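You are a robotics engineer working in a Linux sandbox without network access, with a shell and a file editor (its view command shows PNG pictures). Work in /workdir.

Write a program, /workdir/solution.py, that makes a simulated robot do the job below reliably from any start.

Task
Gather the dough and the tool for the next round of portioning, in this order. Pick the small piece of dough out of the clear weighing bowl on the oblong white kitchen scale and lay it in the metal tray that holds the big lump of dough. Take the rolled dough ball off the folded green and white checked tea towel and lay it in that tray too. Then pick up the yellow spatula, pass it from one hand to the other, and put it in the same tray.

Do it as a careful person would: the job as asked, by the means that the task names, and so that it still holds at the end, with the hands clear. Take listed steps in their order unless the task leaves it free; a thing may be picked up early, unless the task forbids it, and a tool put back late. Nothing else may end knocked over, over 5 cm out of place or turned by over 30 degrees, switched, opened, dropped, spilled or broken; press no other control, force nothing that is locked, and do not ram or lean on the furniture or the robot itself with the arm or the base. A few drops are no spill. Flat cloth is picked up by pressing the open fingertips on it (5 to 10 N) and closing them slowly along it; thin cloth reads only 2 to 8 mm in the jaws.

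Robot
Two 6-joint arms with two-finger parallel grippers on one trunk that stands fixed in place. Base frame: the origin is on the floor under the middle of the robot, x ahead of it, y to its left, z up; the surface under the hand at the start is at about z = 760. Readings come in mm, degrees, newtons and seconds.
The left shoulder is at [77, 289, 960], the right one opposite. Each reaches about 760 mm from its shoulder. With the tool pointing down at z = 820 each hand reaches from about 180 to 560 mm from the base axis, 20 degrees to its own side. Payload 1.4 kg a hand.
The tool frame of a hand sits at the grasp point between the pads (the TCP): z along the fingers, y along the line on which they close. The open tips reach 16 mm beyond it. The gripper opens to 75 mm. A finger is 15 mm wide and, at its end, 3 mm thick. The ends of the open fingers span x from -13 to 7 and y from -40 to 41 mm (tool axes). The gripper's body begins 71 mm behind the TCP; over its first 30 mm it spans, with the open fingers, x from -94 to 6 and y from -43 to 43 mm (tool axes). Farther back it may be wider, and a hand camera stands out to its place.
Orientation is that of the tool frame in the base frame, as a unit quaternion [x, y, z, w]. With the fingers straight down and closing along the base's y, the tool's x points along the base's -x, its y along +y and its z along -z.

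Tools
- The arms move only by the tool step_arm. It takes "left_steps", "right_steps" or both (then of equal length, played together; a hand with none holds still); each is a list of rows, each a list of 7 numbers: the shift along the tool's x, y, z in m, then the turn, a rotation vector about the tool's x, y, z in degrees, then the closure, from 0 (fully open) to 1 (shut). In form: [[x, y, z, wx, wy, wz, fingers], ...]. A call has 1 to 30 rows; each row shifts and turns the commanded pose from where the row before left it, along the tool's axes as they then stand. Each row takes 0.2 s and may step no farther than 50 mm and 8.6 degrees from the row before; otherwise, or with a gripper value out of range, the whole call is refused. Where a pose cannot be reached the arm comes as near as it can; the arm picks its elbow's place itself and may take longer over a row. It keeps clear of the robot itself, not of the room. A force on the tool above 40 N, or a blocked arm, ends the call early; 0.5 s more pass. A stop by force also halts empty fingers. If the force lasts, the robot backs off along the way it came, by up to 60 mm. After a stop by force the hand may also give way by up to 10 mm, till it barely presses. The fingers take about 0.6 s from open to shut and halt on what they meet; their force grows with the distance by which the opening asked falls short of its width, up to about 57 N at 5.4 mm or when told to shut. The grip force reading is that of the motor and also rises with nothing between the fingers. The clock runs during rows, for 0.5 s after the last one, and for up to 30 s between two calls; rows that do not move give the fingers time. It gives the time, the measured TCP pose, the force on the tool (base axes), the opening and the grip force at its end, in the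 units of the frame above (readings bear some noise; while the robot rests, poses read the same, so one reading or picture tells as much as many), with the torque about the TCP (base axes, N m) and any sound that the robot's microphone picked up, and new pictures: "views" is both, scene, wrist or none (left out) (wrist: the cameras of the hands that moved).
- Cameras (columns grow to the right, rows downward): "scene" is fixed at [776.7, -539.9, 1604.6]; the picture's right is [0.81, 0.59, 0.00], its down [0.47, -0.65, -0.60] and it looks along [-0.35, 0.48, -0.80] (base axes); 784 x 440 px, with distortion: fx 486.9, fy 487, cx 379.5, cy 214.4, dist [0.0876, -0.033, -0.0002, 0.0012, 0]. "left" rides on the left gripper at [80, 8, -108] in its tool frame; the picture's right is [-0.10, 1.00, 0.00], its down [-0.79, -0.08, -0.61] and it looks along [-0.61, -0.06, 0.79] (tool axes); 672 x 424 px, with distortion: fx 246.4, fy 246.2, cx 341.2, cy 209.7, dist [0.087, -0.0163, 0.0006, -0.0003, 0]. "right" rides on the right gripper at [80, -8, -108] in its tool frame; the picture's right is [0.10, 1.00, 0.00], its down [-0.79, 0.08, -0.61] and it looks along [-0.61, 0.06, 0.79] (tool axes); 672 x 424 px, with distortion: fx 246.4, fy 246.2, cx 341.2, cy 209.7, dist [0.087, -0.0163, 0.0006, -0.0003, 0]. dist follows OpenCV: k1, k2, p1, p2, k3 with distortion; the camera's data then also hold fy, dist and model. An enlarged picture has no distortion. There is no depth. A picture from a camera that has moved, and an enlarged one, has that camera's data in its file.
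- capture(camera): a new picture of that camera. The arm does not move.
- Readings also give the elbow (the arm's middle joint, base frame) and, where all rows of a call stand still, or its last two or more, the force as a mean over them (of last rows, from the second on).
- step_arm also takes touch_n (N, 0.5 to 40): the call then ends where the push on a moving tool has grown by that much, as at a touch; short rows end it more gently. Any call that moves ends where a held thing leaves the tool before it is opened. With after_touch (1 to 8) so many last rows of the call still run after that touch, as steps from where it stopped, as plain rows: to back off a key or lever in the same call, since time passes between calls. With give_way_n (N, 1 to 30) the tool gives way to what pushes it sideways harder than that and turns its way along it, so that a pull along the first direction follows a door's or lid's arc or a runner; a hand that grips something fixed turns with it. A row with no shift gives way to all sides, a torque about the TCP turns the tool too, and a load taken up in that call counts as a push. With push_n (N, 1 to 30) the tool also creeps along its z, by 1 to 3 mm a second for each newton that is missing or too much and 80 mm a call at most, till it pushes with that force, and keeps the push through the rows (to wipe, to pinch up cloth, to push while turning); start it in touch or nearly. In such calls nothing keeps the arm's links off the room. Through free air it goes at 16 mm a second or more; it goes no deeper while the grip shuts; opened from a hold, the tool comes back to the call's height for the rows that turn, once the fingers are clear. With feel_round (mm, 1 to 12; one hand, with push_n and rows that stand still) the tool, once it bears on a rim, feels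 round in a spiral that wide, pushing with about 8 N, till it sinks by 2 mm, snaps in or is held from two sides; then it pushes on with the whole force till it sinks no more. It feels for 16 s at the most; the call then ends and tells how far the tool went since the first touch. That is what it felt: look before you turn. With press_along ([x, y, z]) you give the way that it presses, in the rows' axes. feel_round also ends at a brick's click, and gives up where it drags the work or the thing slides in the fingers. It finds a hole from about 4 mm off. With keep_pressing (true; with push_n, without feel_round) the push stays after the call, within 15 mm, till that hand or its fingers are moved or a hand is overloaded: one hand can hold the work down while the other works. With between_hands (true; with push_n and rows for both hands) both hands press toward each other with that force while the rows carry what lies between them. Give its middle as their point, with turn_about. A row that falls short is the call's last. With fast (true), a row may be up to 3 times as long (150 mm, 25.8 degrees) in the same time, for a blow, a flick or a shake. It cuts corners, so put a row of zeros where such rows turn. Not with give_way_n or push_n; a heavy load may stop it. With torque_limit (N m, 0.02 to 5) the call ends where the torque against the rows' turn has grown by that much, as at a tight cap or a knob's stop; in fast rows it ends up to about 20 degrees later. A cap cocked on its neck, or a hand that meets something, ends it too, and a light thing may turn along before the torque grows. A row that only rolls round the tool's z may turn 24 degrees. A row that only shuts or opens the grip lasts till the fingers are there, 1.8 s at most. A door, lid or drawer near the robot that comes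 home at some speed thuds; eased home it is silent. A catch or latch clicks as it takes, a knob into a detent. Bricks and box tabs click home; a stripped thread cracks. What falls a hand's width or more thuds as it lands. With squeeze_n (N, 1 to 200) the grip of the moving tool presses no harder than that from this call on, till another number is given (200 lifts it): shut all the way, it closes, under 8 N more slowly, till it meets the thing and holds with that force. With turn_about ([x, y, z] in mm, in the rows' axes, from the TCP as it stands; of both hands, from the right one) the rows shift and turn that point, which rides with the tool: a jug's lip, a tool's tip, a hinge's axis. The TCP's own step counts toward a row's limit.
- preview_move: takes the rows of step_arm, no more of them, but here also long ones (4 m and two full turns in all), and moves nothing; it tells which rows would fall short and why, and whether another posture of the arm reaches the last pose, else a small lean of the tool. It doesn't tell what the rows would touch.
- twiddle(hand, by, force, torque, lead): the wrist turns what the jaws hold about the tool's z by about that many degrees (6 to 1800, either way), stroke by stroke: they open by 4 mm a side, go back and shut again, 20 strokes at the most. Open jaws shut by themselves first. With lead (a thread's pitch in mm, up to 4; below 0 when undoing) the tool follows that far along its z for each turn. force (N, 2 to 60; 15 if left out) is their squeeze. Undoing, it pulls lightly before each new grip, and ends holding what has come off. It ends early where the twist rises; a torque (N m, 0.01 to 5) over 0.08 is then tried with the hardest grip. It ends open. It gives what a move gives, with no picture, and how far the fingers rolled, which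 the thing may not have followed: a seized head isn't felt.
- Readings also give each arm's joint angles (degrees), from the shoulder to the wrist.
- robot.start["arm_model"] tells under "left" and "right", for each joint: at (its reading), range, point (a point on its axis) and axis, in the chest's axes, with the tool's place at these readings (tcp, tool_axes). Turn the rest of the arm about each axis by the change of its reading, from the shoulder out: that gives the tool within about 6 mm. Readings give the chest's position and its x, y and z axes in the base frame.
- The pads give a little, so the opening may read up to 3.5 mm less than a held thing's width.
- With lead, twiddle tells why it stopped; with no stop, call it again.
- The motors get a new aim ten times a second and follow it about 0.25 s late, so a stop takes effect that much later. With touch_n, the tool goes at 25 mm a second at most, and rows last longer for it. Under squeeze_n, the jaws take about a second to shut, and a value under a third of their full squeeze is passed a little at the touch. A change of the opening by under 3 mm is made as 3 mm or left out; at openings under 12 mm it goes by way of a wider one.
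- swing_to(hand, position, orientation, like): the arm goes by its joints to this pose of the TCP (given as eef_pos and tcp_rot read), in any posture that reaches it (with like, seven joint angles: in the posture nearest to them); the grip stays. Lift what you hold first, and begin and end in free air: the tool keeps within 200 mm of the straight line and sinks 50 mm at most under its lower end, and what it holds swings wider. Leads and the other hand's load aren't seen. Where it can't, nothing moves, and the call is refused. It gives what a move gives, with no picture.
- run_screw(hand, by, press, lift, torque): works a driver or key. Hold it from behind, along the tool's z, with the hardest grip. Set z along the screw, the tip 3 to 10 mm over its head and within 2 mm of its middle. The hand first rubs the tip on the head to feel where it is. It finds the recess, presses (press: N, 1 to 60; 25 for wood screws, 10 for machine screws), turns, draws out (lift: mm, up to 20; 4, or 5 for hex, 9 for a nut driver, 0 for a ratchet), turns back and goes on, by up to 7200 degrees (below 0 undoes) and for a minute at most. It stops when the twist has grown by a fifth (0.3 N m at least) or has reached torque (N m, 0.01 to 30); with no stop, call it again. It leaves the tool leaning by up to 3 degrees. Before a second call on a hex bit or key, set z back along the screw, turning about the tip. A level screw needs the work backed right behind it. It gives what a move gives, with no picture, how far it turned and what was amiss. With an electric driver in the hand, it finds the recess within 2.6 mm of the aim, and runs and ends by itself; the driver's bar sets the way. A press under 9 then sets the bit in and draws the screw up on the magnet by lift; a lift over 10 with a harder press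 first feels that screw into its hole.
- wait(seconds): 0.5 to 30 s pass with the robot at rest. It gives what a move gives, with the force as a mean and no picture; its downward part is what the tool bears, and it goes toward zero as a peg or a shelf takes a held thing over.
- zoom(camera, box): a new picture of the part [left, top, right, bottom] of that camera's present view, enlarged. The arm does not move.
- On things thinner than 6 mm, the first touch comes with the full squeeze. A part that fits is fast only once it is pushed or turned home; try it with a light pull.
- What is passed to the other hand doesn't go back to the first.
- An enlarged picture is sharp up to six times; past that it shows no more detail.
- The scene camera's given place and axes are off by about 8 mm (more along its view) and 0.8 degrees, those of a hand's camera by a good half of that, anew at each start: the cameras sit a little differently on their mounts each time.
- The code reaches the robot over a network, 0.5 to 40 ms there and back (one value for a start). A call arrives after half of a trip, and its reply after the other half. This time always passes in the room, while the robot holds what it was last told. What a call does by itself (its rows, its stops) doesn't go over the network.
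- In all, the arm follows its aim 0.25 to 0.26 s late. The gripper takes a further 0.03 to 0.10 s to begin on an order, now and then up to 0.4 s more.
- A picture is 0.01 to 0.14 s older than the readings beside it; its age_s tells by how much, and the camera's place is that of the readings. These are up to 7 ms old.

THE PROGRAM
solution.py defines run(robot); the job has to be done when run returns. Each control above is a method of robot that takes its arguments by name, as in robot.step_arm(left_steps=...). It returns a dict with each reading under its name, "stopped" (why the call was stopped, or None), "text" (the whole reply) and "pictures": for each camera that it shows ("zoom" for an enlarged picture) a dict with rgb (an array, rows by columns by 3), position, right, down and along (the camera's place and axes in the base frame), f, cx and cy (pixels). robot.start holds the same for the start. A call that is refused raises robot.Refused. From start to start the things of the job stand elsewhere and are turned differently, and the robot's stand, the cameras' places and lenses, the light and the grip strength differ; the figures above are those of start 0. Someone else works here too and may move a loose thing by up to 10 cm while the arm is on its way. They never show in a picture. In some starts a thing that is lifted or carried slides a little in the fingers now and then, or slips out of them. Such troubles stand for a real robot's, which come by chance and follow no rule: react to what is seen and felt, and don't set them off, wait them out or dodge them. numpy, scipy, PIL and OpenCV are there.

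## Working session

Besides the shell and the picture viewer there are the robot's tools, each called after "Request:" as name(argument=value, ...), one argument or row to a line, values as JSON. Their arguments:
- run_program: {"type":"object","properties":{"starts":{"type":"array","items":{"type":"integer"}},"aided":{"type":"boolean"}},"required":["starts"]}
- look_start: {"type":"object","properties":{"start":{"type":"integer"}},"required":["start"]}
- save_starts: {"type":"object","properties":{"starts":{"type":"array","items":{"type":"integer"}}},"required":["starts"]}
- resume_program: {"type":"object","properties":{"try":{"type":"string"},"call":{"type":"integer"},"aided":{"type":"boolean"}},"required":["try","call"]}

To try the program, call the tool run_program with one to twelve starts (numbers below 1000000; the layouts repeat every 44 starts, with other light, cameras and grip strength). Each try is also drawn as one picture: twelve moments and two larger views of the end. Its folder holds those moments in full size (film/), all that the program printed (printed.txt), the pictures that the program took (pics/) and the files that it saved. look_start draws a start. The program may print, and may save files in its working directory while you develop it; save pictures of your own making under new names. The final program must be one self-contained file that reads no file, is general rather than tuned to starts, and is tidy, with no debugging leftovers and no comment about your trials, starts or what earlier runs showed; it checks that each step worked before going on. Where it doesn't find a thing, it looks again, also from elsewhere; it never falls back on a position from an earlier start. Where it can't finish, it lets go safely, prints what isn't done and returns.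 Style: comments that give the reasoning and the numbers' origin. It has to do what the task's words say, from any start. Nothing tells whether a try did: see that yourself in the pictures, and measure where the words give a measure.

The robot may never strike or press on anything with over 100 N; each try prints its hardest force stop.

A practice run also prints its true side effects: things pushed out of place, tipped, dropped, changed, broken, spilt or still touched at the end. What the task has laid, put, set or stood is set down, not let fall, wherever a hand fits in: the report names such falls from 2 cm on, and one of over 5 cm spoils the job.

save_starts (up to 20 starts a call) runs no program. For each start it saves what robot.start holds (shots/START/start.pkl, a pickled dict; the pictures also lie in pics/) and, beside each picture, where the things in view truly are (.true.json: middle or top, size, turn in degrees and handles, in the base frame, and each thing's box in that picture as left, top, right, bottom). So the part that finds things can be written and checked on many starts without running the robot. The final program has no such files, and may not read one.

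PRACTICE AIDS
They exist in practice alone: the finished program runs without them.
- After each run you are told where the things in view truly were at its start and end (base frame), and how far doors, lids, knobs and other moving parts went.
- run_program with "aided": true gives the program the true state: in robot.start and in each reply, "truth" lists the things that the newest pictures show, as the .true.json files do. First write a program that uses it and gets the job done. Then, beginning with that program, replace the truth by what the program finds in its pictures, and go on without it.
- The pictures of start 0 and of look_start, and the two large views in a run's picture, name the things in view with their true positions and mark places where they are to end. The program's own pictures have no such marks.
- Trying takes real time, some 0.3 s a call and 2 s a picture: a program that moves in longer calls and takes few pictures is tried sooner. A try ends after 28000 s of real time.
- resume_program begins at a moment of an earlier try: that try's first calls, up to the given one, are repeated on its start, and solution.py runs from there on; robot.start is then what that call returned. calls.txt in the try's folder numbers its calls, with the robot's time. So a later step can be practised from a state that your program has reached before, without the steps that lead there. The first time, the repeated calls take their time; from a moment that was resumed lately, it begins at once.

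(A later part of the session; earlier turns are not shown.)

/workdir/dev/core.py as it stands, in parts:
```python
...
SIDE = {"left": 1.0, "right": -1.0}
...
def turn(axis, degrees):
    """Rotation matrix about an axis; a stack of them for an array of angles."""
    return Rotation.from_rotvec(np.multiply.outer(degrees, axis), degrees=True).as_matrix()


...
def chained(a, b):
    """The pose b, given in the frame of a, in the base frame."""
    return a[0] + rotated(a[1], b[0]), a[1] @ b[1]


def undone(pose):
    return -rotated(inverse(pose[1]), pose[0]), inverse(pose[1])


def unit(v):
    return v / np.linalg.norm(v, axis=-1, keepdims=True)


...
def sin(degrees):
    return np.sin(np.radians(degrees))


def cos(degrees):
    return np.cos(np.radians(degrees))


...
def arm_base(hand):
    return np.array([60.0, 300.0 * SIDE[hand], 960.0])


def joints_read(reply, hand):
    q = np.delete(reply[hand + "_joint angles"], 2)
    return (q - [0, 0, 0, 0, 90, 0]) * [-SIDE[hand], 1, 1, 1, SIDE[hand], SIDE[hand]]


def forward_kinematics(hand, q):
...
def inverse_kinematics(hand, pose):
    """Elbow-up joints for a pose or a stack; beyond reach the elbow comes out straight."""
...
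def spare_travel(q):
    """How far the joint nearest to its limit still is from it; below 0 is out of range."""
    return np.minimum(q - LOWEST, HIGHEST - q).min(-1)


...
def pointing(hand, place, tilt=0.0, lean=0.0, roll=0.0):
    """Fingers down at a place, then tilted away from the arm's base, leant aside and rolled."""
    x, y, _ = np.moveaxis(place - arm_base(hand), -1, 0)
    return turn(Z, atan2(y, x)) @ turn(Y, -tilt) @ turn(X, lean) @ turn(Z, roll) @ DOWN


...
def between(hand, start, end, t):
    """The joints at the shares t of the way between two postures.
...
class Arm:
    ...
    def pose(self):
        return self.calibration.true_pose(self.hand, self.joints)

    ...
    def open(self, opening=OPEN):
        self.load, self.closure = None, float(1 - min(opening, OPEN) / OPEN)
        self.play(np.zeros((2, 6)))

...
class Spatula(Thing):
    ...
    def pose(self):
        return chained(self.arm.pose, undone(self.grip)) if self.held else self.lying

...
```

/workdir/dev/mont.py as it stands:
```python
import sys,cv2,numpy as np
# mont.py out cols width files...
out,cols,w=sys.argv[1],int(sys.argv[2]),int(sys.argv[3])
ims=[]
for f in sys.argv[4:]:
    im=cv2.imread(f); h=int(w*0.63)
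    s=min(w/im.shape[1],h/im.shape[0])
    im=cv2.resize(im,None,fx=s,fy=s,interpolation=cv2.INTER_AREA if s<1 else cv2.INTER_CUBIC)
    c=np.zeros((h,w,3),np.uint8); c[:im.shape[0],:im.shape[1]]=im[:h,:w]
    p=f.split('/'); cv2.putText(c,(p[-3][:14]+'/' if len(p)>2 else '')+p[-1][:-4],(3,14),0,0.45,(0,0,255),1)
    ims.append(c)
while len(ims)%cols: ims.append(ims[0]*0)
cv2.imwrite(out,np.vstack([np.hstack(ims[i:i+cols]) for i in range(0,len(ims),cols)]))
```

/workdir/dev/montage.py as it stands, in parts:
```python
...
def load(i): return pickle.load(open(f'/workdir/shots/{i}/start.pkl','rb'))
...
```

View /workdir/runs/007_start0/film.png

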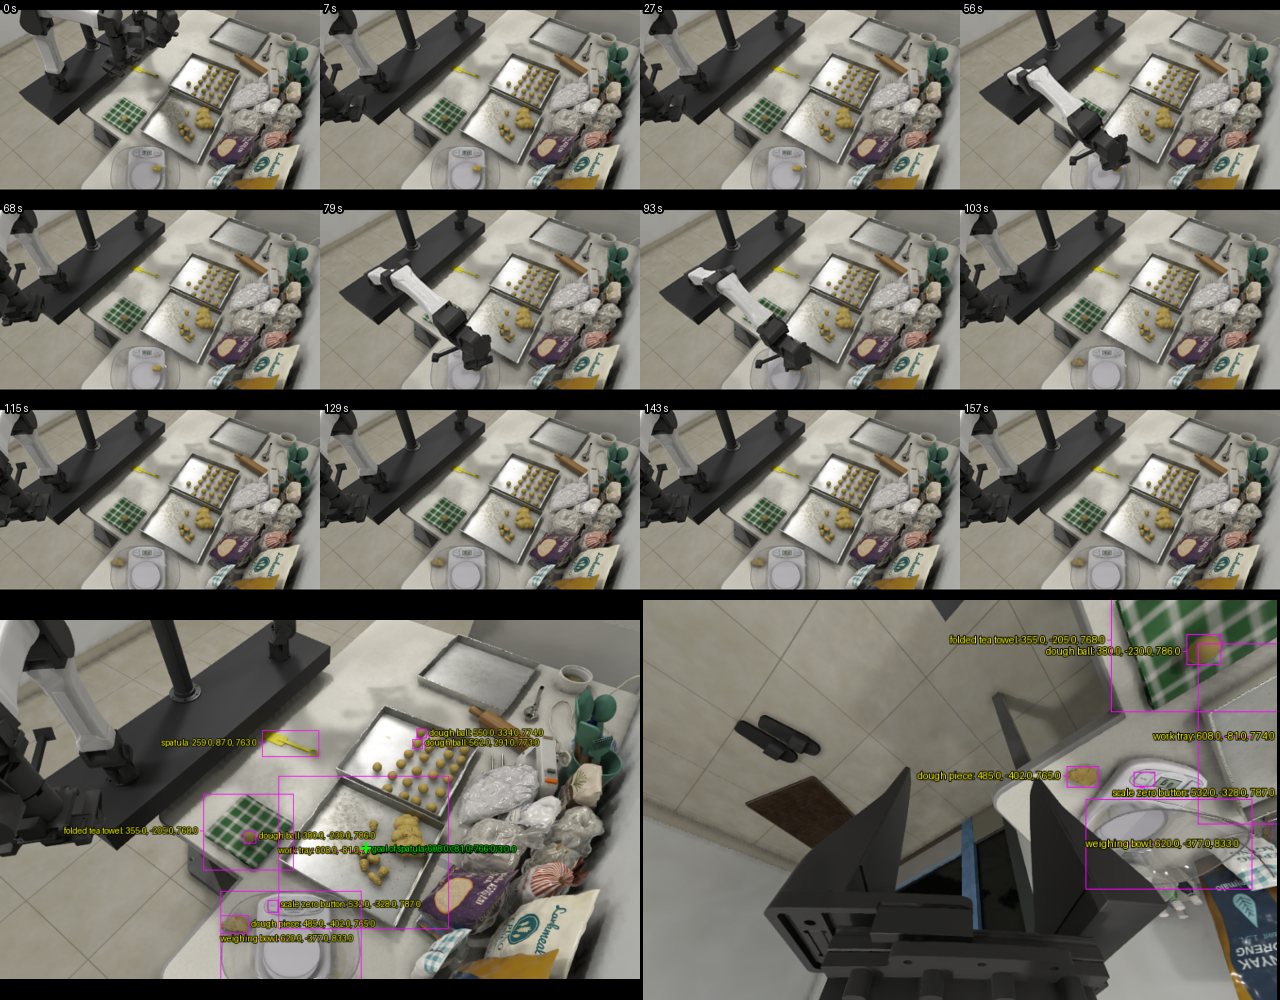

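```bash
cd /workdir && cat > dev/cmd.py <<'EOF'
import sys; sys.path.insert(0,'/workdir/dev')
from core import *
import pickle
np.set_printoptions(precision=1,suppress=True,linewidth=220)
def track(run):
    R=pickle.load(open(f'/workdir/runs/{run}/rec.pkl','rb')); s=R[0][2]
    cmd={h:(np.array(s[h+'_eef_pos'],float),Rotation.from_quat(s[h+'_tcp_rot']).as_matrix()) for h in SIDE}
    for n,(name,k,r) in enumerate(R):
        if name!='step_arm': continue
        for h in SIDE:
            if h+'_steps' in k:
                c0=cmd[h]
                for row in k[h+'_steps']: cmd[h]=chained(cmd[h],(np.array(row[:3])*1000,Rotation.from_rotvec(row[3:6],degrees=True).as_matrix()))
                yield n,h,c0,cmd[h],r,k
if __name__=='__main__':
    a,b=map(int,sys.argv[2:4])
    for n,h,c0,c,r,k in track(sys.argv[1]):
        if a<=n<=b:
            q=joints_read(r,h); qc=inverse_kinematics(h,c)
            print(n,h[0],'dcmd',c[0]-c0[0],'read',np.array(r[h+'_eef_pos']),'lead',c[0]-r[h+'_eef_pos'],'q',q,'qc-q',qc-q,'t',r['time'])
EOF
python dev/cmd.py 007_start0 15 47; ls runs/007_start0/pics | grep png | tr '\n' ' '; python dev/mont.py dev/m1.png 3 560 $(ls runs/007_start0/pics/*right.png | sed -n '5,10p') runs/007_start0/film/*.png 2>/dev/null; ls runs/007_start0/film; python dev/mont.py dev/m1.png 3 560 $(ls runs/007_start0/pics/*right.png | sed -n '5,10p')
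```

```text
15 r dcmd [ -3.  144.9  -0.4] read [ 331.5 -106.6  956.1] lead [0.3 0.7 0.2] q [ 37.5   7.2 101.8  57.2 -15.  -46.7] qc-q [ 0.3  0.3 -0.5  0.4 -0.5 -0.4] t 36.1
17 r dcmd [ 286.2 -242.3  -29.6] read [ 618.5 -344.7  932.5] lead [-0.5 -3.5 -5.8] q [-4.6 54.1 38.4 58.3 -0.6 -1.9] qc-q [-0.4  0.1  1.1 -0.9  0.6  0.5] t 50.9
19 r dcmd [ 19.    4.4 -44. ] read [ 637.9 -342.6  885.3] lead [-0.8 -1.2 -2.6] q [-7.7 63.9 30.8 60.2 22.1 42.4] qc-q [-0.2 -0.4  1.4 -0.9  0.5  0.3] t 55.2
20 r dcmd [0. 0. 0.] read [ 637.9 -342.4  885.2] lead [-0.8 -1.4 -2.5] q [-7.7 63.6 31.5 59.6 22.1 42.4] qc-q [-0.2 -0.1  0.7 -0.3  0.5  0.3] t 56.5
22 r dcmd [  2.3   1.9 -40.5] read [ 642.4 -342.   848.9] lead [-3.   0.  -6.6] q [-7.7 68.7 29.4 58.3 22.5 42.4] qc-q [-0.1 -0.9  3.2 -1.7  0.1 -0.2] t 58.9
23 r dcmd [-1.9  1.  -4. ] read [ 634.8 -340.2  829.5] lead [ 2.7 -0.7  8.7] q [-7.6 67.3 36.3 54.5 22.4 42. ] qc-q [ 0.  -0.2 -1.6  0.9 -0.2 -0.3] t 60.0
24 r dcmd [0. 0. 0.] read [ 634.8 -340.2  829.6] lead [ 2.7 -0.7  8.6] q [-7.6 67.2 36.3 54.5 22.4 42. ] qc-q [ 0.  -0.1 -1.6  0.9 -0.2 -0.3] t 61.2
25 r dcmd [-10.7  -7.8  21.1] read [ 626.6 -348.   848.7] lead [ 0.2 -0.8 10.7] q [-8.4 64.2 37.7 56.5 22.4 42.6] qc-q [-0.2 -1.6  1.  -0.2  0.2  0.1] t 62.7
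26 r dcmd [-0.3 -0.1 15. ] read [ 625.  -347.3  863.5] lead [ 1.4 -1.5 10.8] q [-8.4 64.3 34.1 60.2 22.4 42.6] qc-q [-0.2 -1.3  0.3 -0.1  0.2  0.1] t 63.8
27 r dcmd [-400.6 -109.6  146.4] read [ 229.9 -458.6 1021.3] lead [-4.1  0.2 -0.6] q [-44.3  -0.3  95.2  83.1   1.4  -1.7] qc-q [-0.6 -0.4  0.6  0.1 -0.2 -0.1] t 68.0
28 r dcmd [0. 0. 0.] read [ 229.7 -458.9 1021.3] lead [-3.9  0.5 -0.6] q [-44.3  -0.3  95.2  83.1   1.3  -1.7] qc-q [-0.6 -0.4  0.6  0.1 -0.1 -0.1] t 69.3
29 r dcmd [ 391.8  106.  -101.6] read [ 613.6 -353.   923. ] lead [ 4.   0.6 -3.9] q [-5.8 53.7 41.2 57.1  0.7 -1.7] qc-q [ 0.1  1.2 -1.4 -0.1 -0.1 -0. ] t 73.4
31 r dcmd [ 28.   14.6 -35.7] read [ 645.5 -338.9  883.7] lead [ 0.1  1.1 -0.3] q [-5.7 67.2 24.5 62.  16.1 39.9] qc-q [ 0.  -0.1  0.3 -0.   0.5  0.3] t 77.6
32 r dcmd [0. 0. 0.] read [ 645.4 -338.7  883.7] lead [ 0.2  0.9 -0.3] q [-5.6 67.4 24.  62.4 16.  39.8] qc-q [-0.1 -0.3  0.8 -0.4  0.6  0.4] t 79.1
34 r dcmd [ -3.    1.3 -38. ] read [ 642.7 -337.7  851.3] lead [-0.1  1.3 -5.9] q [-5.7 64.3 37.3 52.9 16.5 40.3] qc-q [-0.   0.4  0.5 -0.6  0.7  0.4] t 81.6
35 r dcmd [-0.4  0.8 -5.8] read [ 644.  -337.2  846. ] lead [-1.8  1.5 -6.4] q [-5.6 65.1 36.9 52.7 16.7 40.3] qc-q [-0.1  0.2  1.1 -0.7  0.5  0.3] t 82.7
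37 r dcmd [-2.1 -0.5 -4.5] read [ 639.6 -337.3  834.3] lead [0.5 1.1 0.9] q [-5.7 64.5 40.5 50.4 16.7 40.4] qc-q [-0.   0.1 -0.3  0.2  0.5  0.2] t 83.9
38 r dcmd [1.9 0.2 7.1] read [ 640.7 -337.2  840.8] lead [1.3 1.2 1.5] q [-5.7 65.  38.2 52.2 16.7 40.4] qc-q [ 0.  -0.5  0.7 -0.8  0.4 -0. ] t 85.0
39 r dcmd [  1.    0.6 -22.7] read [ 644.9 -337.5  825.8] lead [-1.9  2.1 -6.3] q [-5.7 64.2 43.6 46.1 16.8 40.3] qc-q [ 0.1  0.3  0.7 -0.6  0.2 -0.1] t 86.5
40 r dcmd [-3.1  0.5 -7.8] read [ 642.6 -337.   820.5] lead [-2.7  2.1 -8.7] q [-5.7 64.4 44.3 45.7 16.8 40.3] qc-q [ 0.2  0.7  0.3 -0.1 -0.  -0.2] t 87.7
41 r dcmd [-1.2  0.3 -2.3] read [ 642.8 -336.6  820.4] lead [ -4.1   2.  -10.9] q [-5.6 64.5 44.  46.  16.7 40.3] qc-q [ 0.2  1.   0.2  0.1 -0.1 -0.3] t 88.8
42 r dcmd [0. 0. 0.] read [ 642.8 -335.6  819.5] lead [ -4.1   1.  -10. ] q [-5.5 64.9 43.5 46.3 16.8 40.3] qc-q [ 0.1  0.6  0.7 -0.2 -0.2 -0.3] t 92.6
43 r dcmd [0. 0. 0.] read [ 642.8 -335.5  819.5] lead [ -4.1   0.9 -10. ] q [-5.5 64.9 43.5 46.3 16.8 40.3] qc-q [ 0.1  0.6  0.7 -0.2 -0.2 -0.3] t 93.7
44 r dcmd [0. 0. 0.] read [ 646.4 -336.3  820. ] lead [ -7.7   1.7 -10.5] q [-5.6 64.8 43.8 45.1 16.7 40.3] qc-q [ 0.2  0.7  0.4  1.  -0.1 -0.3] t 95.0
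45 r dcmd [-11.   -5.8  21.6] read [ 628.8 -337.6  823. ] lead [-1.1 -2.8  8. ] q [-5.9 61.6 48.5 46.1 16.8 40.6] qc-q [-0.3 -1.   0.3  0.6  0.1  0.1] t 96.5
46 r dcmd [ 0.  -0.2 30. ] read [ 625.2 -337.6  850.7] lead [ 2.5 -3.1 10.4] q [-5.9 61.  43.2 52.9 16.8 40.6] qc-q [-0.3 -0.9 -0.3  0.1  0.1  0.2] t 97.7
47 r dcmd [-400.7 -117.3  158.6] read [ 230.  -459.9 1019.3] lead [-3.   2.   0.4] q [-44.7   1.   94.5  83.7   1.6  -1.3] qc-q [-0.  -0.7  0.7  0.2 -0.2 -0.5] t 101.8
000_left.png 000_right.png 000_scene.png 004_scene.png 006_left.png 009_left.png 011_left.png 015_right.png 018_right.png 020_right.png 023_right.png 027_right.png 039_right.png 043_right.png 046_right.png 064_right.png 070_scene.png 073_right.png 079_scene.png 082_right.png 087_scene.png 089_right.png 00_0s.png
01_7s.png
02_27s.png
03_56s.png
04_68s.png
05_79s.png
06_93s.png
07_103s.png
08_115s.png
09_129s.png
10_143s.png
11_157s.png
```

View /workdir/dev/m1.png

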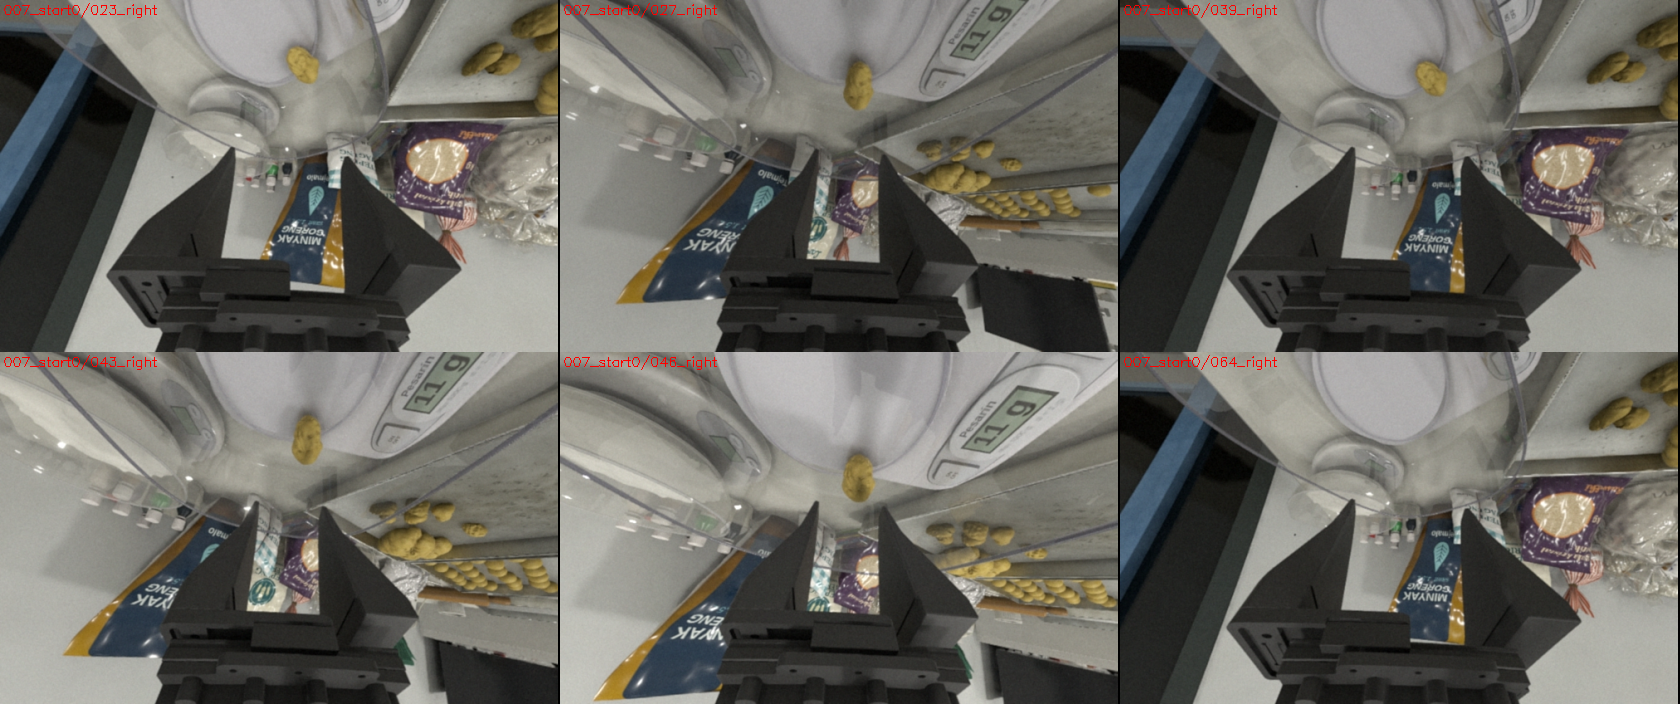

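```bash
cd /workdir && sed -n 38,46p runs/007_start0/calls.txt; cat > solution.py <<'EOF'
import numpy as np
def piece(r):
    for t in r.get('truth') or []:
        if t['name']=='dough piece' and t['centre'][1]<-250:
            c=np.array(t['corners']); return t['centre'], np.round([np.linalg.norm(c[0]-c[2]),np.linalg.norm(c[1]-c[3])]).tolist(), t['top_z']
def run(robot):
    f=open('log.txt','w')
    def go(w,look=False,rows=None,**k):
        r=robot.step_arm(right_steps=rows or [[0,0,0,0,0,0,1-w/75]]*2,**({'views':'wrist'} if look else {}),**k)
        print(w,r['right_gripper_width'],r['right_grasp_force'],r['right_eef_pos'],r['time'],r['stopped'],piece(r) if look else '',file=f,flush=True); return r
    print(robot.preview_move(right_steps=[[0,0,0,0,0,0,1-43/75]]),file=f)
    go(43,True)
    for w in (34,31,28,25): go(w)
    go(22,True); go(19,True); go(16,True)
    go(36,True)
    go(16)
    go(16,True,rows=[[0,0,-0.008,0,0,0,1-16/75]]*5)
    go(16,True,rows=[[0,0,0.008,0,0,0,1-16/75]]*5)
    go(43,True)
    go(43,True,rows=[[0,0,-0.008,0,0,0,1-43/75]]*5)
EOF
```

```text
38 85.0 s step_arm
39 86.5 s step_arm
40 87.7 s step_arm
41 88.8 s step_arm
42 92.6 s step_arm
43 93.7 s step_arm
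44 95.0 s step_arm
45 96.5 s step_arm
46 97.7 s step_arm
```

Request:
resume_program(
  try="007_start0",
  call=41,
  aided=true,
)

```text
start 0: the program ran to its end; ended at 111 s after 15 calls; force stops 0; side effects: none; picture: runs/008_start0/film.png
truly, at the start (base frame, mm): dough piece middle [643.0, -336.0, 812.0]; work tray top [608.0, -81.0, 763.0], turned -86.0 degrees; dough ball middle [380.0, -230.0, 786.0]; spatula middle [259.0, 87.0, 763.0], turned -172.0 degrees; work tray middle [608.0, -81.0, 774.0], turned -86.0 degrees; folded tea towel middle [355.0, -205.0, 768.0], turned -90.0 degrees; dough ball middle [514.0, 148.0, 773.0]; dough ball middle [561.0, 145.0, 774.0]; dough ball middle [574.0, 97.0, 774.0]; dough ball middle [561.0, 195.0, 772.0]; dough ball middle [561.0, 239.0, 774.0]; tray of dough balls middle [566.0, 226.0, 774.0], turned -87.0 degrees; dough ball middle [604.0, 148.0, 772.0]; scale zero button middle [532.0, -328.0, 787.0], slid to -0.0 (shut 0.0, open 2.0); dough ball middle [620.0, 101.0, 773.0]; dough ball middle [607.0, 197.0, 773.0]
truly, at the end (base frame, mm): dough piece middle [630.0, -327.0, 812.0]; work tray top [608.0, -81.0, 763.0], turned -86.0 degrees; dough ball middle [380.0, -230.0, 786.0]; spatula middle [259.0, 87.0, 763.0], turned -172.0 degrees; work tray middle [608.0, -81.0, 774.0], turned -86.0 degrees; weighing bowl middle [616.0, -367.0, 833.0], turned -137.0 degrees; kitchen scale middle [604.0, -354.0, 780.0], turned -144.0 degrees; scale power button middle [604.0, -277.0, 787.0], slid to -0.0 (shut 0.0, open 2.0); scale zero button middle [532.0, -328.0, 787.0], slid to -0.0 (shut 0.0, open 2.0); round scale tare button middle [724.0, -406.0, 782.0], slid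 to -0.0 (shut 0.0, open 2.0); round scale power button middle [742.0, -387.0, 782.0], slid to -0.0 (shut 0.0, open 2.0); round scale middle [781.0, -443.0, 774.0], turned -134.0 degrees; flour bowl middle [797.0, -458.0, 816.0], turned -85.0 degrees; dough piece middle [675.0, -142.0, 770.0]; dough piece middle [637.0, -125.0, 771.0]; dough piece middle [680.0, -116.0, 771.0]
truly, parts that move: scale zero button slides from 0 (shut) to 2 (open) mm: -0 at the start, -0 to -0 on the way, -0 at the end; scale power button slides from 0 (shut) to 2 (open) mm: -0 at the start, -0 to -0 on the way, -0 at the end; round scale tare button slides from 0 (shut) to 2 (open) mm: -0 at the start, -0 to -0 on the way, -0 at the end; round scale power button slides from 0 (shut) to 2 (open) mm: -0 at the start, -0 to -0 on the way, -0 at the end
```

```bash
cd /workdir && cut -c1-700 runs/008_start0/log.txt; cat > dev/crop.py <<'EOF'
import sys,cv2,numpy as np
# crop.py out cols l t r b scale files...
out,cols=sys.argv[1],int(sys.argv[2]); l,t,r,b=map(int,sys.argv[3:7]); s=float(sys.argv[7]); ims=[]
for f in sys.argv[8:]:
    c=cv2.resize(cv2.imread(f)[t:b,l:r],None,fx=s,fy=s,interpolation=cv2.INTER_CUBIC); p=f.split('/'); cv2.putText(c,p[-3][:14]+'/'+p[-1][:-4],(3,14),0,0.45,(0,0,255),1); ims.append(c)
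while len(ims)%cols: ims.append(ims[0]*0)
cv2.imwrite(out,np.vstack([np.hstack(ims[i:i+cols]) for i in range(0,len(ims),cols)]))
EOF
python dev/crop.py dev/m1.png 5 270 90 430 260 2 $(ls runs/008_start0/pics/*right.png | tail -9)
```

```text
{'stopped': None, 'text': 'every row is in reach', 'every row is in reach': '', 'truth': [{'name': 'dough piece', 'centre': [643.0, -335.0, 812.0], 'corners': [[659.0, -336.0, 812.0], [649.0, -320.0, 809.0], [629.0, -343.0, 809.0], [633.0, -351.0, 814.0]], 'top_z': 823.0}, {'name': 'work tray', 'top': [608.0, -81.0, 763.0], 'size': [263.0, 262.0], 'yaw': -86.0}, {'name': 'dough ball', 'centre': [380.0, -230.0, 786.0], 'corners': [[394.0, -229.0, 788.0], [384.0, -217.0, 787.0], [366.0, -231.0, 789.0], [381.0, -242.0, 783.0]], 'top_z': 800.0}, {'name': 'spatula', 'centre': [259.0, 87.0, 763.0], 'size': [184.0, 41.0, 8.0], 'yaw': -172.0, 'tilt': 0, 'foot_top_z': [759.0, 767.0]}, {'name': 'work 
43 43.0 0.2 [642.5, -336.5, 820.4] 89.7 None ([643.0, -335.0, 812.0], [31.0, 35.0], 823.0)
34 33.9 0.0 [642.3, -336.1, 819.7] 90.8 None 
31 31.1 0.1 [642.1, -335.9, 819.6] 91.8 None 
28 28.0 0.0 [642.2, -335.8, 819.5] 92.7 None 
25 24.8 0.0 [642.1, -335.7, 819.4] 93.6 None 
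22 22.0 0.4 [642.1, -335.6, 819.3] 94.5 None ([644.0, -337.0, 812.0], [31.0, 38.0], 823.0)
19 19.9 0.0 [642.0, -335.6, 819.2] 96.1 None ([644.0, -336.0, 812.0], [32.0, 39.0], 823.0)
16 16.1 0.5 [642.2, -335.7, 819.2] 98.1 None ([644.0, -336.0, 812.0], [37.0, 39.0], 824.0)
36 36.0 0.0 [643.7, -336.3, 819.8] 99.2 None ([640.0, -329.0, 812.0], [33.0, 39.0], 823.0)
16 16.1 0.1 [643.5, -336.1, 819.4] 104.9 None 
16 16.1 0.4 [622.5, -343.8, 837.2] 106.4 None ([624.0, -341.0, 829.0], [37.0, 40.0], 840.0)
16 16.1 0.9 [637.5, -336.3, 818.8] 108.0 None ([638.0, -337.0, 812.0], [38.0, 39.0], 823.0)
43 43.0 0.1 [639.4, -337.3, 820.3] 109.1 None ([633.0, -328.0, 812.0], [33.0, 40.0], 823.0)
43 43.0 0.1 [623.6, -343.1, 837.9] 110.6 None ([630.0, -327.0, 812.0], [34.0, 39.0], 823.0)
```

View /workdir/dev/m1.png

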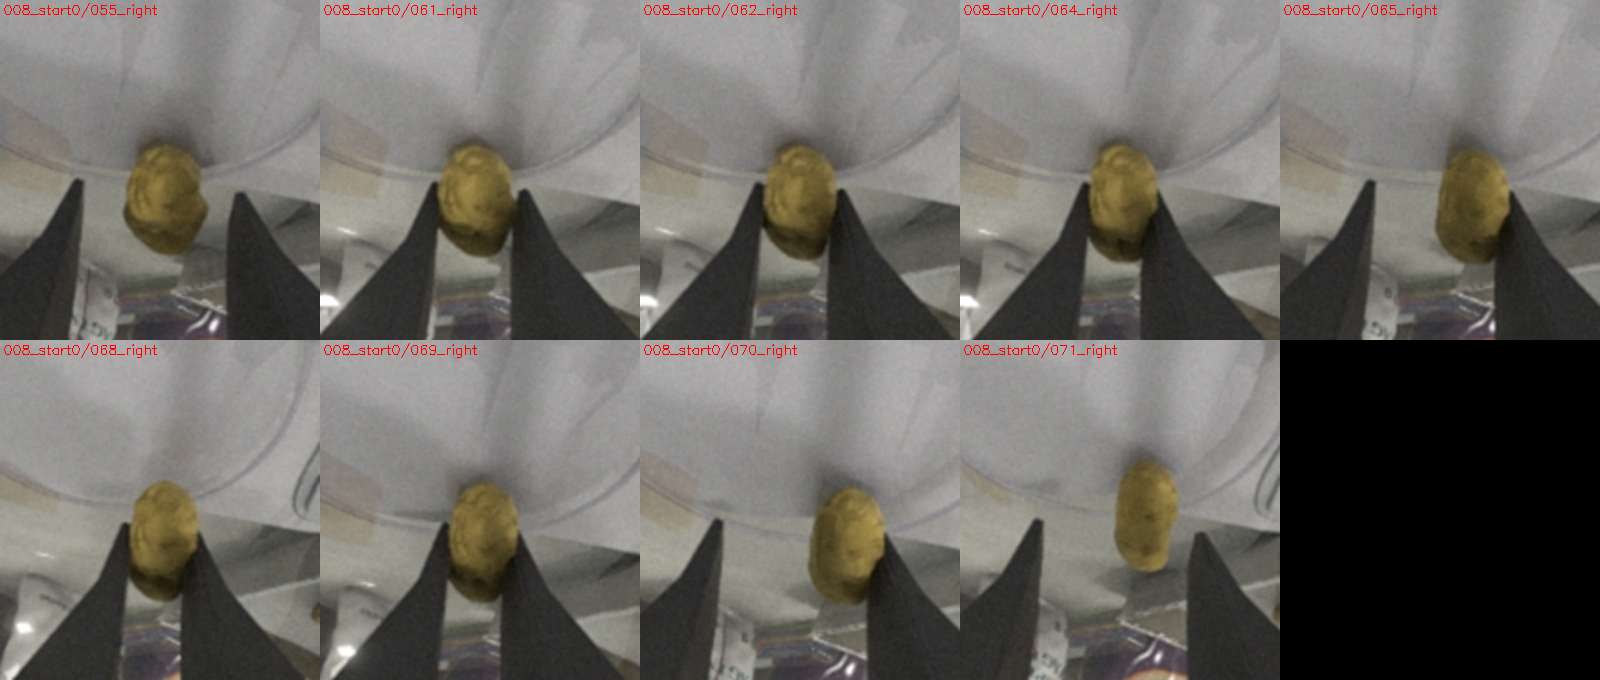

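```bash
cd /workdir && cat > solution.py <<'EOF'
import numpy as np
from scipy.spatial.transform import Rotation
def piece(r):
    o=[]
    for t in r.get('truth') or []:
        if t['name']=='dough piece' and t['centre'][1]<-250: o+=[t['centre'],t['top_z']]
        if t['name']=='weighing bowl': o+=['bowl',t['centre'],t['yaw']]
    return o
def run(robot):
    f=open('log.txt','w'); R=Rotation.from_quat(robot.start['right_tcp_rot']).as_matrix()
    def go(w,look=False,dz=0,n=3,**k):
        d=R.T@[0,0,dz/1000/n]
        r=robot.step_arm(right_steps=[[*d,0,0,0,1-w/75]]*n,**({'views':'wrist'} if look else {}),**k)
        print(w,dz,r['right_gripper_width'],r['right_grasp_force'],r['right_eef_pos'],r['time'],r['stopped'],piece(r) if look else '',file=f,flush=True); return r
    go(43,True,dz=12)
    go(19,True)
    go(19,True,dz=20)
    go(26,True)
    go(33,True)
    go(33,True,n=15)
    go(33,True,n=30)
    go(33,True,dz=20)
    go(33,True,n=30)
EOF
```

```text
(no output)
```

Request:
resume_program(
  try="007_start0",
  call=41,
  aided=true,
)

```text
start 0: the program ran to its end; ended at 113 s after 9 calls; force stops 0; side effects: none; picture: runs/009_start0/film.png
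truly, at the start (base frame, mm): dough piece middle [643.0, -336.0, 812.0]; work tray top [608.0, -81.0, 763.0], turned -86.0 degrees; dough ball middle [380.0, -230.0, 786.0]; spatula middle [259.0, 87.0, 763.0], turned -172.0 degrees; work tray middle [608.0, -81.0, 774.0], turned -86.0 degrees; folded tea towel middle [355.0, -205.0, 768.0], turned -90.0 degrees; dough ball middle [514.0, 148.0, 773.0]; dough ball middle [561.0, 145.0, 774.0]; dough ball middle [574.0, 97.0, 774.0]; dough ball middle [561.0, 195.0, 772.0]; dough ball middle [561.0, 239.0, 774.0]; tray of dough balls middle [566.0, 226.0, 774.0], turned -87.0 degrees; dough ball middle [604.0, 148.0, 772.0]; scale zero button middle [532.0, -328.0, 787.0], slid to -0.0 (shut 0.0, open 2.0); dough ball middle [620.0, 101.0, 773.0]; dough ball middle [607.0, 197.0, 773.0]
truly, at the end (base frame, mm): dough piece middle [640.0, -334.0, 812.0]; work tray top [608.0, -81.0, 763.0], turned -86.0 degrees; spatula middle [259.0, 87.0, 763.0], turned -172.0 degrees; work tray middle [608.0, -81.0, 774.0], turned -86.0 degrees; weighing bowl middle [622.0, -378.0, 833.0], turned -144.0 degrees; kitchen scale middle [604.0, -354.0, 780.0], turned -144.0 degrees; scale power button middle [604.0, -277.0, 787.0], slid to -0.0 (shut 0.0, open 2.0); scale zero button middle [532.0, -328.0, 787.0], slid to -0.0 (shut 0.0, open 2.0); round scale tare button middle [724.0, -406.0, 782.0], slid to -0.0 (shut 0.0, open 2.0); round scale power button middle [742.0, -387.0, 782.0], slid to -0.0 (shut 0.0, open 2.0); round scale middle [781.0, -443.0, 774.0], turned -134.0 degrees; flour bowl middle [797.0, -458.0, 816.0], turned -85.0 degrees; dough piece middle [675.0, -142.0, 770.0]; dough piece middle [637.0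, -125.0, 771.0]; dough piece middle [680.0, -116.0, 771.0]; cornflour bag middle [852.0, -229.0, 822.0], turned -90.0 degrees
truly, parts that move: scale zero button slides from 0 (shut) to 2 (open) mm: -0 at the start, -0 to -0 on the way, -0 at the end; scale power button slides from 0 (shut) to 2 (open) mm: -0 at the start, -0 to -0 on the way, -0 at the end; round scale tare button slides from 0 (shut) to 2 (open) mm: -0 at the start, -0 to -0 on the way, -0 at the end; round scale power button slides from 0 (shut) to 2 (open) mm: -0 at the start, -0 to -0 on the way, -0 at the end
```

```bash
cd /workdir && cut -c1-300 runs/009_start0/log.txt; python dev/crop.py dev/m1.png 5 270 90 430 260 2 $(ls runs/009_start0/pics/*right.png | tail -9)
```

```text
43 12 43.0 0.2 [639.3, -336.5, 821.9] 89.9 None [[643.0, -335.0, 812.0], 823.0, 'bowl', [622.0, -378.0, 833.0], -144.0]
19 0 18.9 0.4 [639.0, -336.3, 823.3] 91.5 None [[643.0, -335.0, 812.0], 823.0, 'bowl', [622.0, -378.0, 833.0], -144.0]
19 20 18.9 0.2 [636.5, -336.0, 834.9] 92.6 None [[640.0, -334.0, 823.0], 833.0, 'bowl', [622.0, -378.0, 833.0], -144.0]
26 0 25.9 0.1 [638.2, -336.3, 837.5] 93.7 None [[640.0, -334.0, 812.0], 823.0, 'bowl', [622.0, -378.0, 833.0], -144.0]
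33 0 32.9 0.1 [638.1, -336.5, 837.6] 95.0 None [[640.0, -334.0, 812.0], 823.0, 'bowl', [622.0, -378.0, 833.0], -144.0]
33 0 32.9 0.1 [638.2, -336.5, 837.8] 98.5 None [[640.0, -334.0, 812.0], 823.0, 'bowl', [622.0, -378.0, 833.0], -144.0]
33 0 32.9 0.0 [638.1, -336.3, 838.1] 105.1 None [[640.0, -334.0, 812.0], 823.0, 'bowl', [622.0, -378.0, 833.0], -144.0]
33 20 32.9 0.1 [639.6, -336.3, 857.9] 106.2 None [[640.0, -334.0, 812.0], 823.0, 'bowl', [622.0, -378.0, 833.0], -144.0]
33 0 32.9 0.1 [639.7, -336.2, 858.3] 112.7 None [[640.0, -334.0, 812.0], 823.0, 'bowl', [622.0, -378.0, 833.0], -144.0]
```

View /workdir/dev/m1.png

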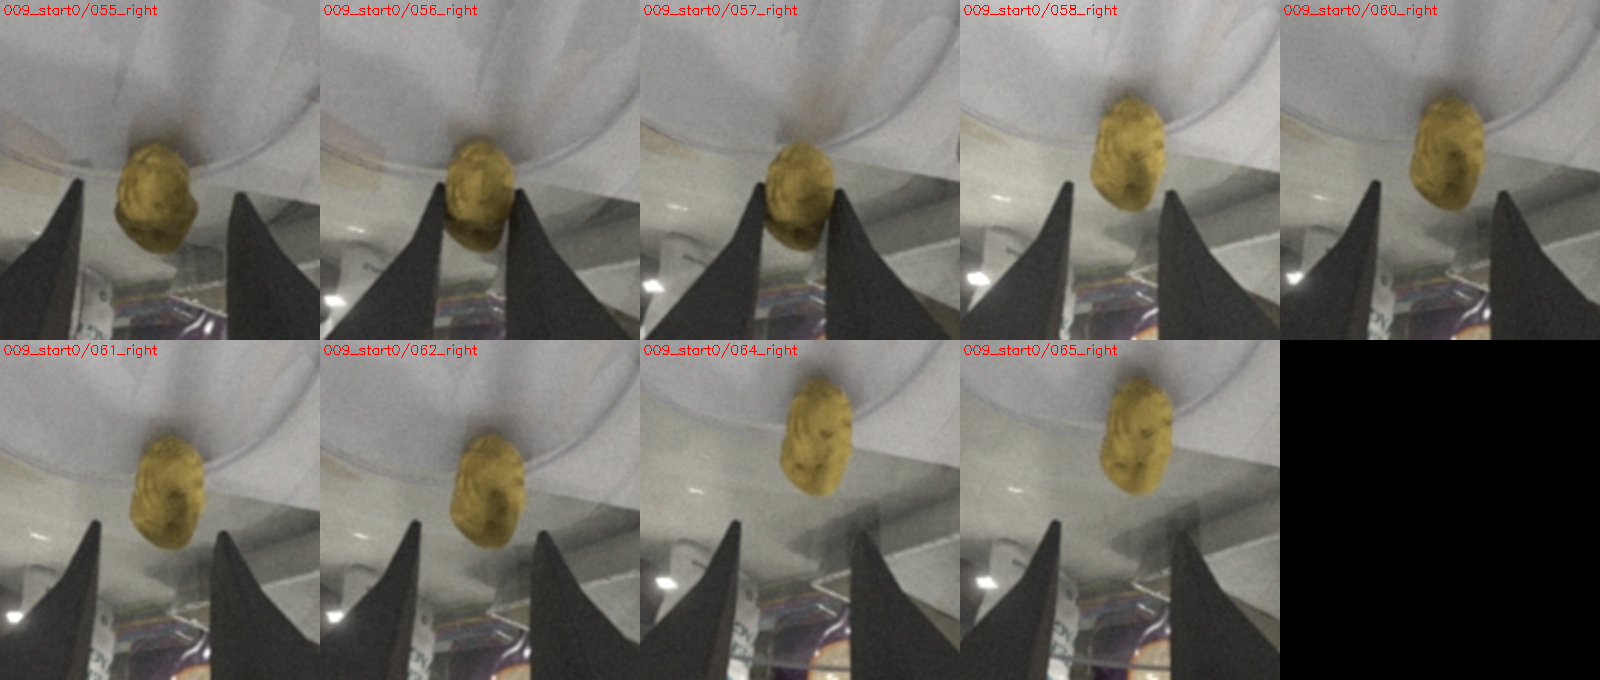

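```bash
cd /workdir && cat dev/core.py > solution.py && cat >> solution.py <<'EOF'

import pickle
def run(robot):
    s=robot.start; REC=[('start',{},{k:v for k,v in s.items() if k!='pictures'})]
    rng=np.random.default_rng(int(s['left_eef_pos'][0]*10))
    cmd={h:(np.array(s[h+'_eef_pos'],float),Rotation.from_quat(s[h+'_tcp_rot']).as_matrix()) for h in SIDE}
    def go(h,q,pace):
        q0=inverse_kinematics(h,cmd[h])
        for n in itertools.count(1):
            t=np.linspace(0,1,n+1); P,R=forward_kinematics(h,between(h,q0,q,t*t*(3-2*t))); P[0],R[0]=cmd[h]
            sh,tu=chained(undone((P[:-1],R[:-1])),(P[1:],R[1:])); st=np.hstack([sh/1000,Rotation.from_matrix(tu).as_rotvec(degrees=True)])
            if np.linalg.norm(sh,axis=1).max()<pace and np.linalg.norm(st[:,3:],axis=1).max()<min(8,2+pace/6): break
        rows=[[*map(float,x),0.0] for x in (*st,np.zeros(6))]; k={h+'_steps':rows}
        r=robot.step_arm(**k); REC.append(('step_arm',k,r)); cmd[h]=P[-1],R[-1]
        if r['stopped'] or any('reach' in x for x in r): print(r['text'][-300:])
    def park(h):
        p=arm_base(h)+[163,163*SIDE[h],60]; go(h,inverse_kinematics(h,(p,pointing(h,p))),45)
    park('right')
    for h in SIDE:
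        for out,az,z,tilt,lean,roll in ((300,-20,930,0,0,0),(430,-30,930,10,10,40),(560,-30,930,35,0,0),(610,-35,930,50,-15,-40),(400,-45,940,60,40,80)):
            p=arm_base(h)*[1,1,0]+[out*cos(az),out*sin(az)*SIDE[h],z]; base=p,pointing(h,p,tilt,lean,roll)
            q=inverse_kinematics(h,base)
            if spare_travel(q)<0: print('skip',q); continue
            go(h,q,45)
            for k in range(12):
                while True:
                    d=rng.choice([2,5,15]); pose=(cmd[h][0]+rng.normal(size=3)*d, turn(unit(rng.normal(size=3)),rng.normal()*d/5)@cmd[h][1]); q=inverse_kinematics(h,pose)
                    if spare_travel(q)>0 and np.linalg.norm(pose[0]-p)<35: break
                go(h,q,rng.choice([8,20]))
                if k%4==0: r=robot.wait(seconds=2.0); REC.append(('wait',{},r))
        park(h)
    pickle.dump(REC,open('rec.pkl','wb'))
EOF
```

```text
(no output)
```

Request:
run_program(
  starts=[0,3],
  aided=true,
)

```text
start 0: the program crashed; ended at 239 s after 163 calls; force stops 0; side effects: none; picture: runs/010_start0/film.png
truly, at the start (base frame, mm): dough piece middle [643.0, -336.0, 812.0]; work tray top [608.0, -81.0, 763.0], turned -86.0 degrees; dough ball middle [380.0, -230.0, 786.0]; spatula middle [259.0, 87.0, 763.0], turned -172.0 degrees; work tray middle [608.0, -81.0, 774.0], turned -86.0 degrees; folded tea towel middle [355.0, -205.0, 768.0], turned -90.0 degrees; dough ball middle [514.0, 148.0, 773.0]; dough ball middle [561.0, 145.0, 774.0]; dough ball middle [574.0, 97.0, 774.0]; dough ball middle [561.0, 195.0, 772.0]; dough ball middle [561.0, 239.0, 774.0]; tray of dough balls middle [566.0, 226.0, 774.0], turned -87.0 degrees; dough ball middle [604.0, 148.0, 772.0]; scale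 zero button middle [532.0, -328.0, 787.0], slid to -0.0 (shut 0.0, open 2.0); dough ball middle [620.0, 101.0, 773.0]; dough ball middle [607.0, 197.0, 773.0]
truly, at the end (base frame, mm): dough piece middle [643.0, -336.0, 812.0]; work tray top [608.0, -81.0, 763.0], turned -86.0 degrees; dough ball middle [380.0, -230.0, 786.0]; spatula middle [259.0, 87.0, 763.0], turned -172.0 degrees; work tray middle [608.0, -81.0, 774.0], turned -86.0 degrees; folded tea towel middle [355.0, -205.0, 768.0], turned -90.0 degrees; dough ball middle [514.0, 148.0, 773.0]; dough ball middle [574.0, 97.0, 774.0]; dough piece middle [601.0, -21.0, 770.0]; dough ball middle [561.0, 145.0, 774.0]; dough piece middle [617.0, -97.0, 773.0]; dough ball middle [561.0, 195.0, 772.0]; dough ball middle [620.0, 101.0, 773.0]; dough ball middle [604.0, 148.0, 772.0]; dough piece middle [637.0, -125.0, 771.0]; dough piece middle [647.0, -100.0, 772.0]
truly, parts that move: scale zero button slides from 0 (shut) to 2 (open) mm: -0 at the start, -0 to -0 on the way, -0 at the end; scale power button slides from 0 (shut) to 2 (open) mm: -0 at the start, -0 to -0 on the way, -0 at the end
Traceback (most recent call last):
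  File "solution.py", line 1804, in run
    park(h)
    ~~~~^^^
  File "solution.py", line 1790, in park
    p=arm_base(h)+[163,163*SIDE[h],60]; go(h,inverse_kinematics(h,(p,pointing(h,p))),45)
                                        ~~^^^^^^^^^^^^^^^^^^^^^^^^^^^^^^^^^^^^^^^^^^^^^^
  File "solution.py", line 1787, in go
    r=robot.step_arm(**k); REC.append(('step_arm',k,r)); cmd[h]=P[-1],R[-1]
Refused: the rows must be a list of 1 to 30 entries

start 3: the program crashed; ended at 240 s after 163 calls; force stops 0; side effects: none; picture: runs/010_start3/film.png
truly, at the start (base frame, mm): dough piece middle [643.0, -336.0, 812.0]; work tray top [608.0, -81.0, 763.0], turned -86.0 degrees; dough ball middle [380.0, -230.0, 786.0]; spatula middle [258.0, 62.0, 763.0], turned -76.0 degrees; work tray middle [608.0, -81.0, 774.0], turned -86.0 degrees; folded tea towel middle [355.0, -205.0, 768.0], turned -90.0 degrees; scale zero button middle [532.0, -329.0, 787.0], slid to -0.0 (shut 0.0, open 2.0); scale power button middle [604.0, -277.0, 787.0], slid to -0.0 (shut 0.0, open 2.0); dough ball middle [514.0, 147.0, 773.0]; weighing bowl middle [622.0, -379.0, 833.0], turned -144.0 degrees; kitchen scale middle [604.0, -354.0, 780.0], turned -144.0 degrees; dough piece middle [617.0, -97.0, 773.0]; dough piece middle [637.0, -126.0, 771.0]; dough ball middle [562.0, 144.0, 774.0]; dough piece middle [647.0, -100.0, 772.0]; dough piece middle [601.0, -21.0, 770.0]
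truly, at the end (base frame, mm): dough piece middle [643.0, -336.0, 812.0]; work tray top [608.0, -81.0, 763.0], turned -86.0 degrees; dough ball middle [380.0, -230.0, 786.0]; spatula middle [258.0, 62.0, 763.0], turned -76.0 degrees; work tray middle [608.0, -81.0, 774.0], turned -86.0 degrees; folded tea towel middle [355.0, -205.0, 768.0], turned -90.0 degrees; dough ball middle [514.0, 147.0, 773.0]; dough piece middle [601.0, -21.0, 770.0]; dough ball middle [574.0, 97.0, 774.0]; dough ball middle [562.0, 144.0, 774.0]; dough piece middle [617.0, -97.0, 773.0]; dough ball middle [620.0, 101.0, 773.0]; dough ball middle [561.0, 195.0, 772.0]; dough piece middle [637.0, -126.0, 771.0]; dough ball middle [604.0, 148.0, 772.0]; dough piece middle [647.0, -100.0, 772.0]
truly, parts that move: scale zero button slides from 0 (shut) to 2 (open) mm: -0 at the start, -0 to -0 on the way, -0 at the end; scale power button slides from 0 (shut) to 2 (open) mm: -0 at the start, -0 to -0 on the way, -0 at the end
Traceback (most recent call last):
  File "solution.py", line 1804, in run
    park(h)
    ~~~~^^^
  File "solution.py", line 1790, in park
    p=arm_base(h)+[163,163*SIDE[h],60]; go(h,inverse_kinematics(h,(p,pointing(h,p))),45)
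                                        ~~^^^^^^^^^^^^^^^^^^^^^^^^^^^^^^^^^^^^^^^^^^^^^^
  File "solution.py", line 1787, in go
    r=robot.step_arm(**k); REC.append(('step_arm',k,r)); cmd[h]=P[-1],R[-1]
Refused: the rows must be a list of 1 to 30 entries
```

```bash
cd /workdir && python - <<'EOF'
t=open('solution.py').read()
t=t.replace("        park(h)\n    pickle.dump","        if h=='left': park(h)\n    pickle.dump")
open('solution.py','w').write(t)
EOF
wc -l src/*.py
```

```text
  181 src/a_base.py
  137 src/b_view.py
  221 src/c_calib.py
  159 src/d_find.py
  106 src/e_eyes.py
  268 src/f_move.py
  189 src/g_plan.py
  183 src/h_bench.py
  329 src/i_job.py
 1773 total
```

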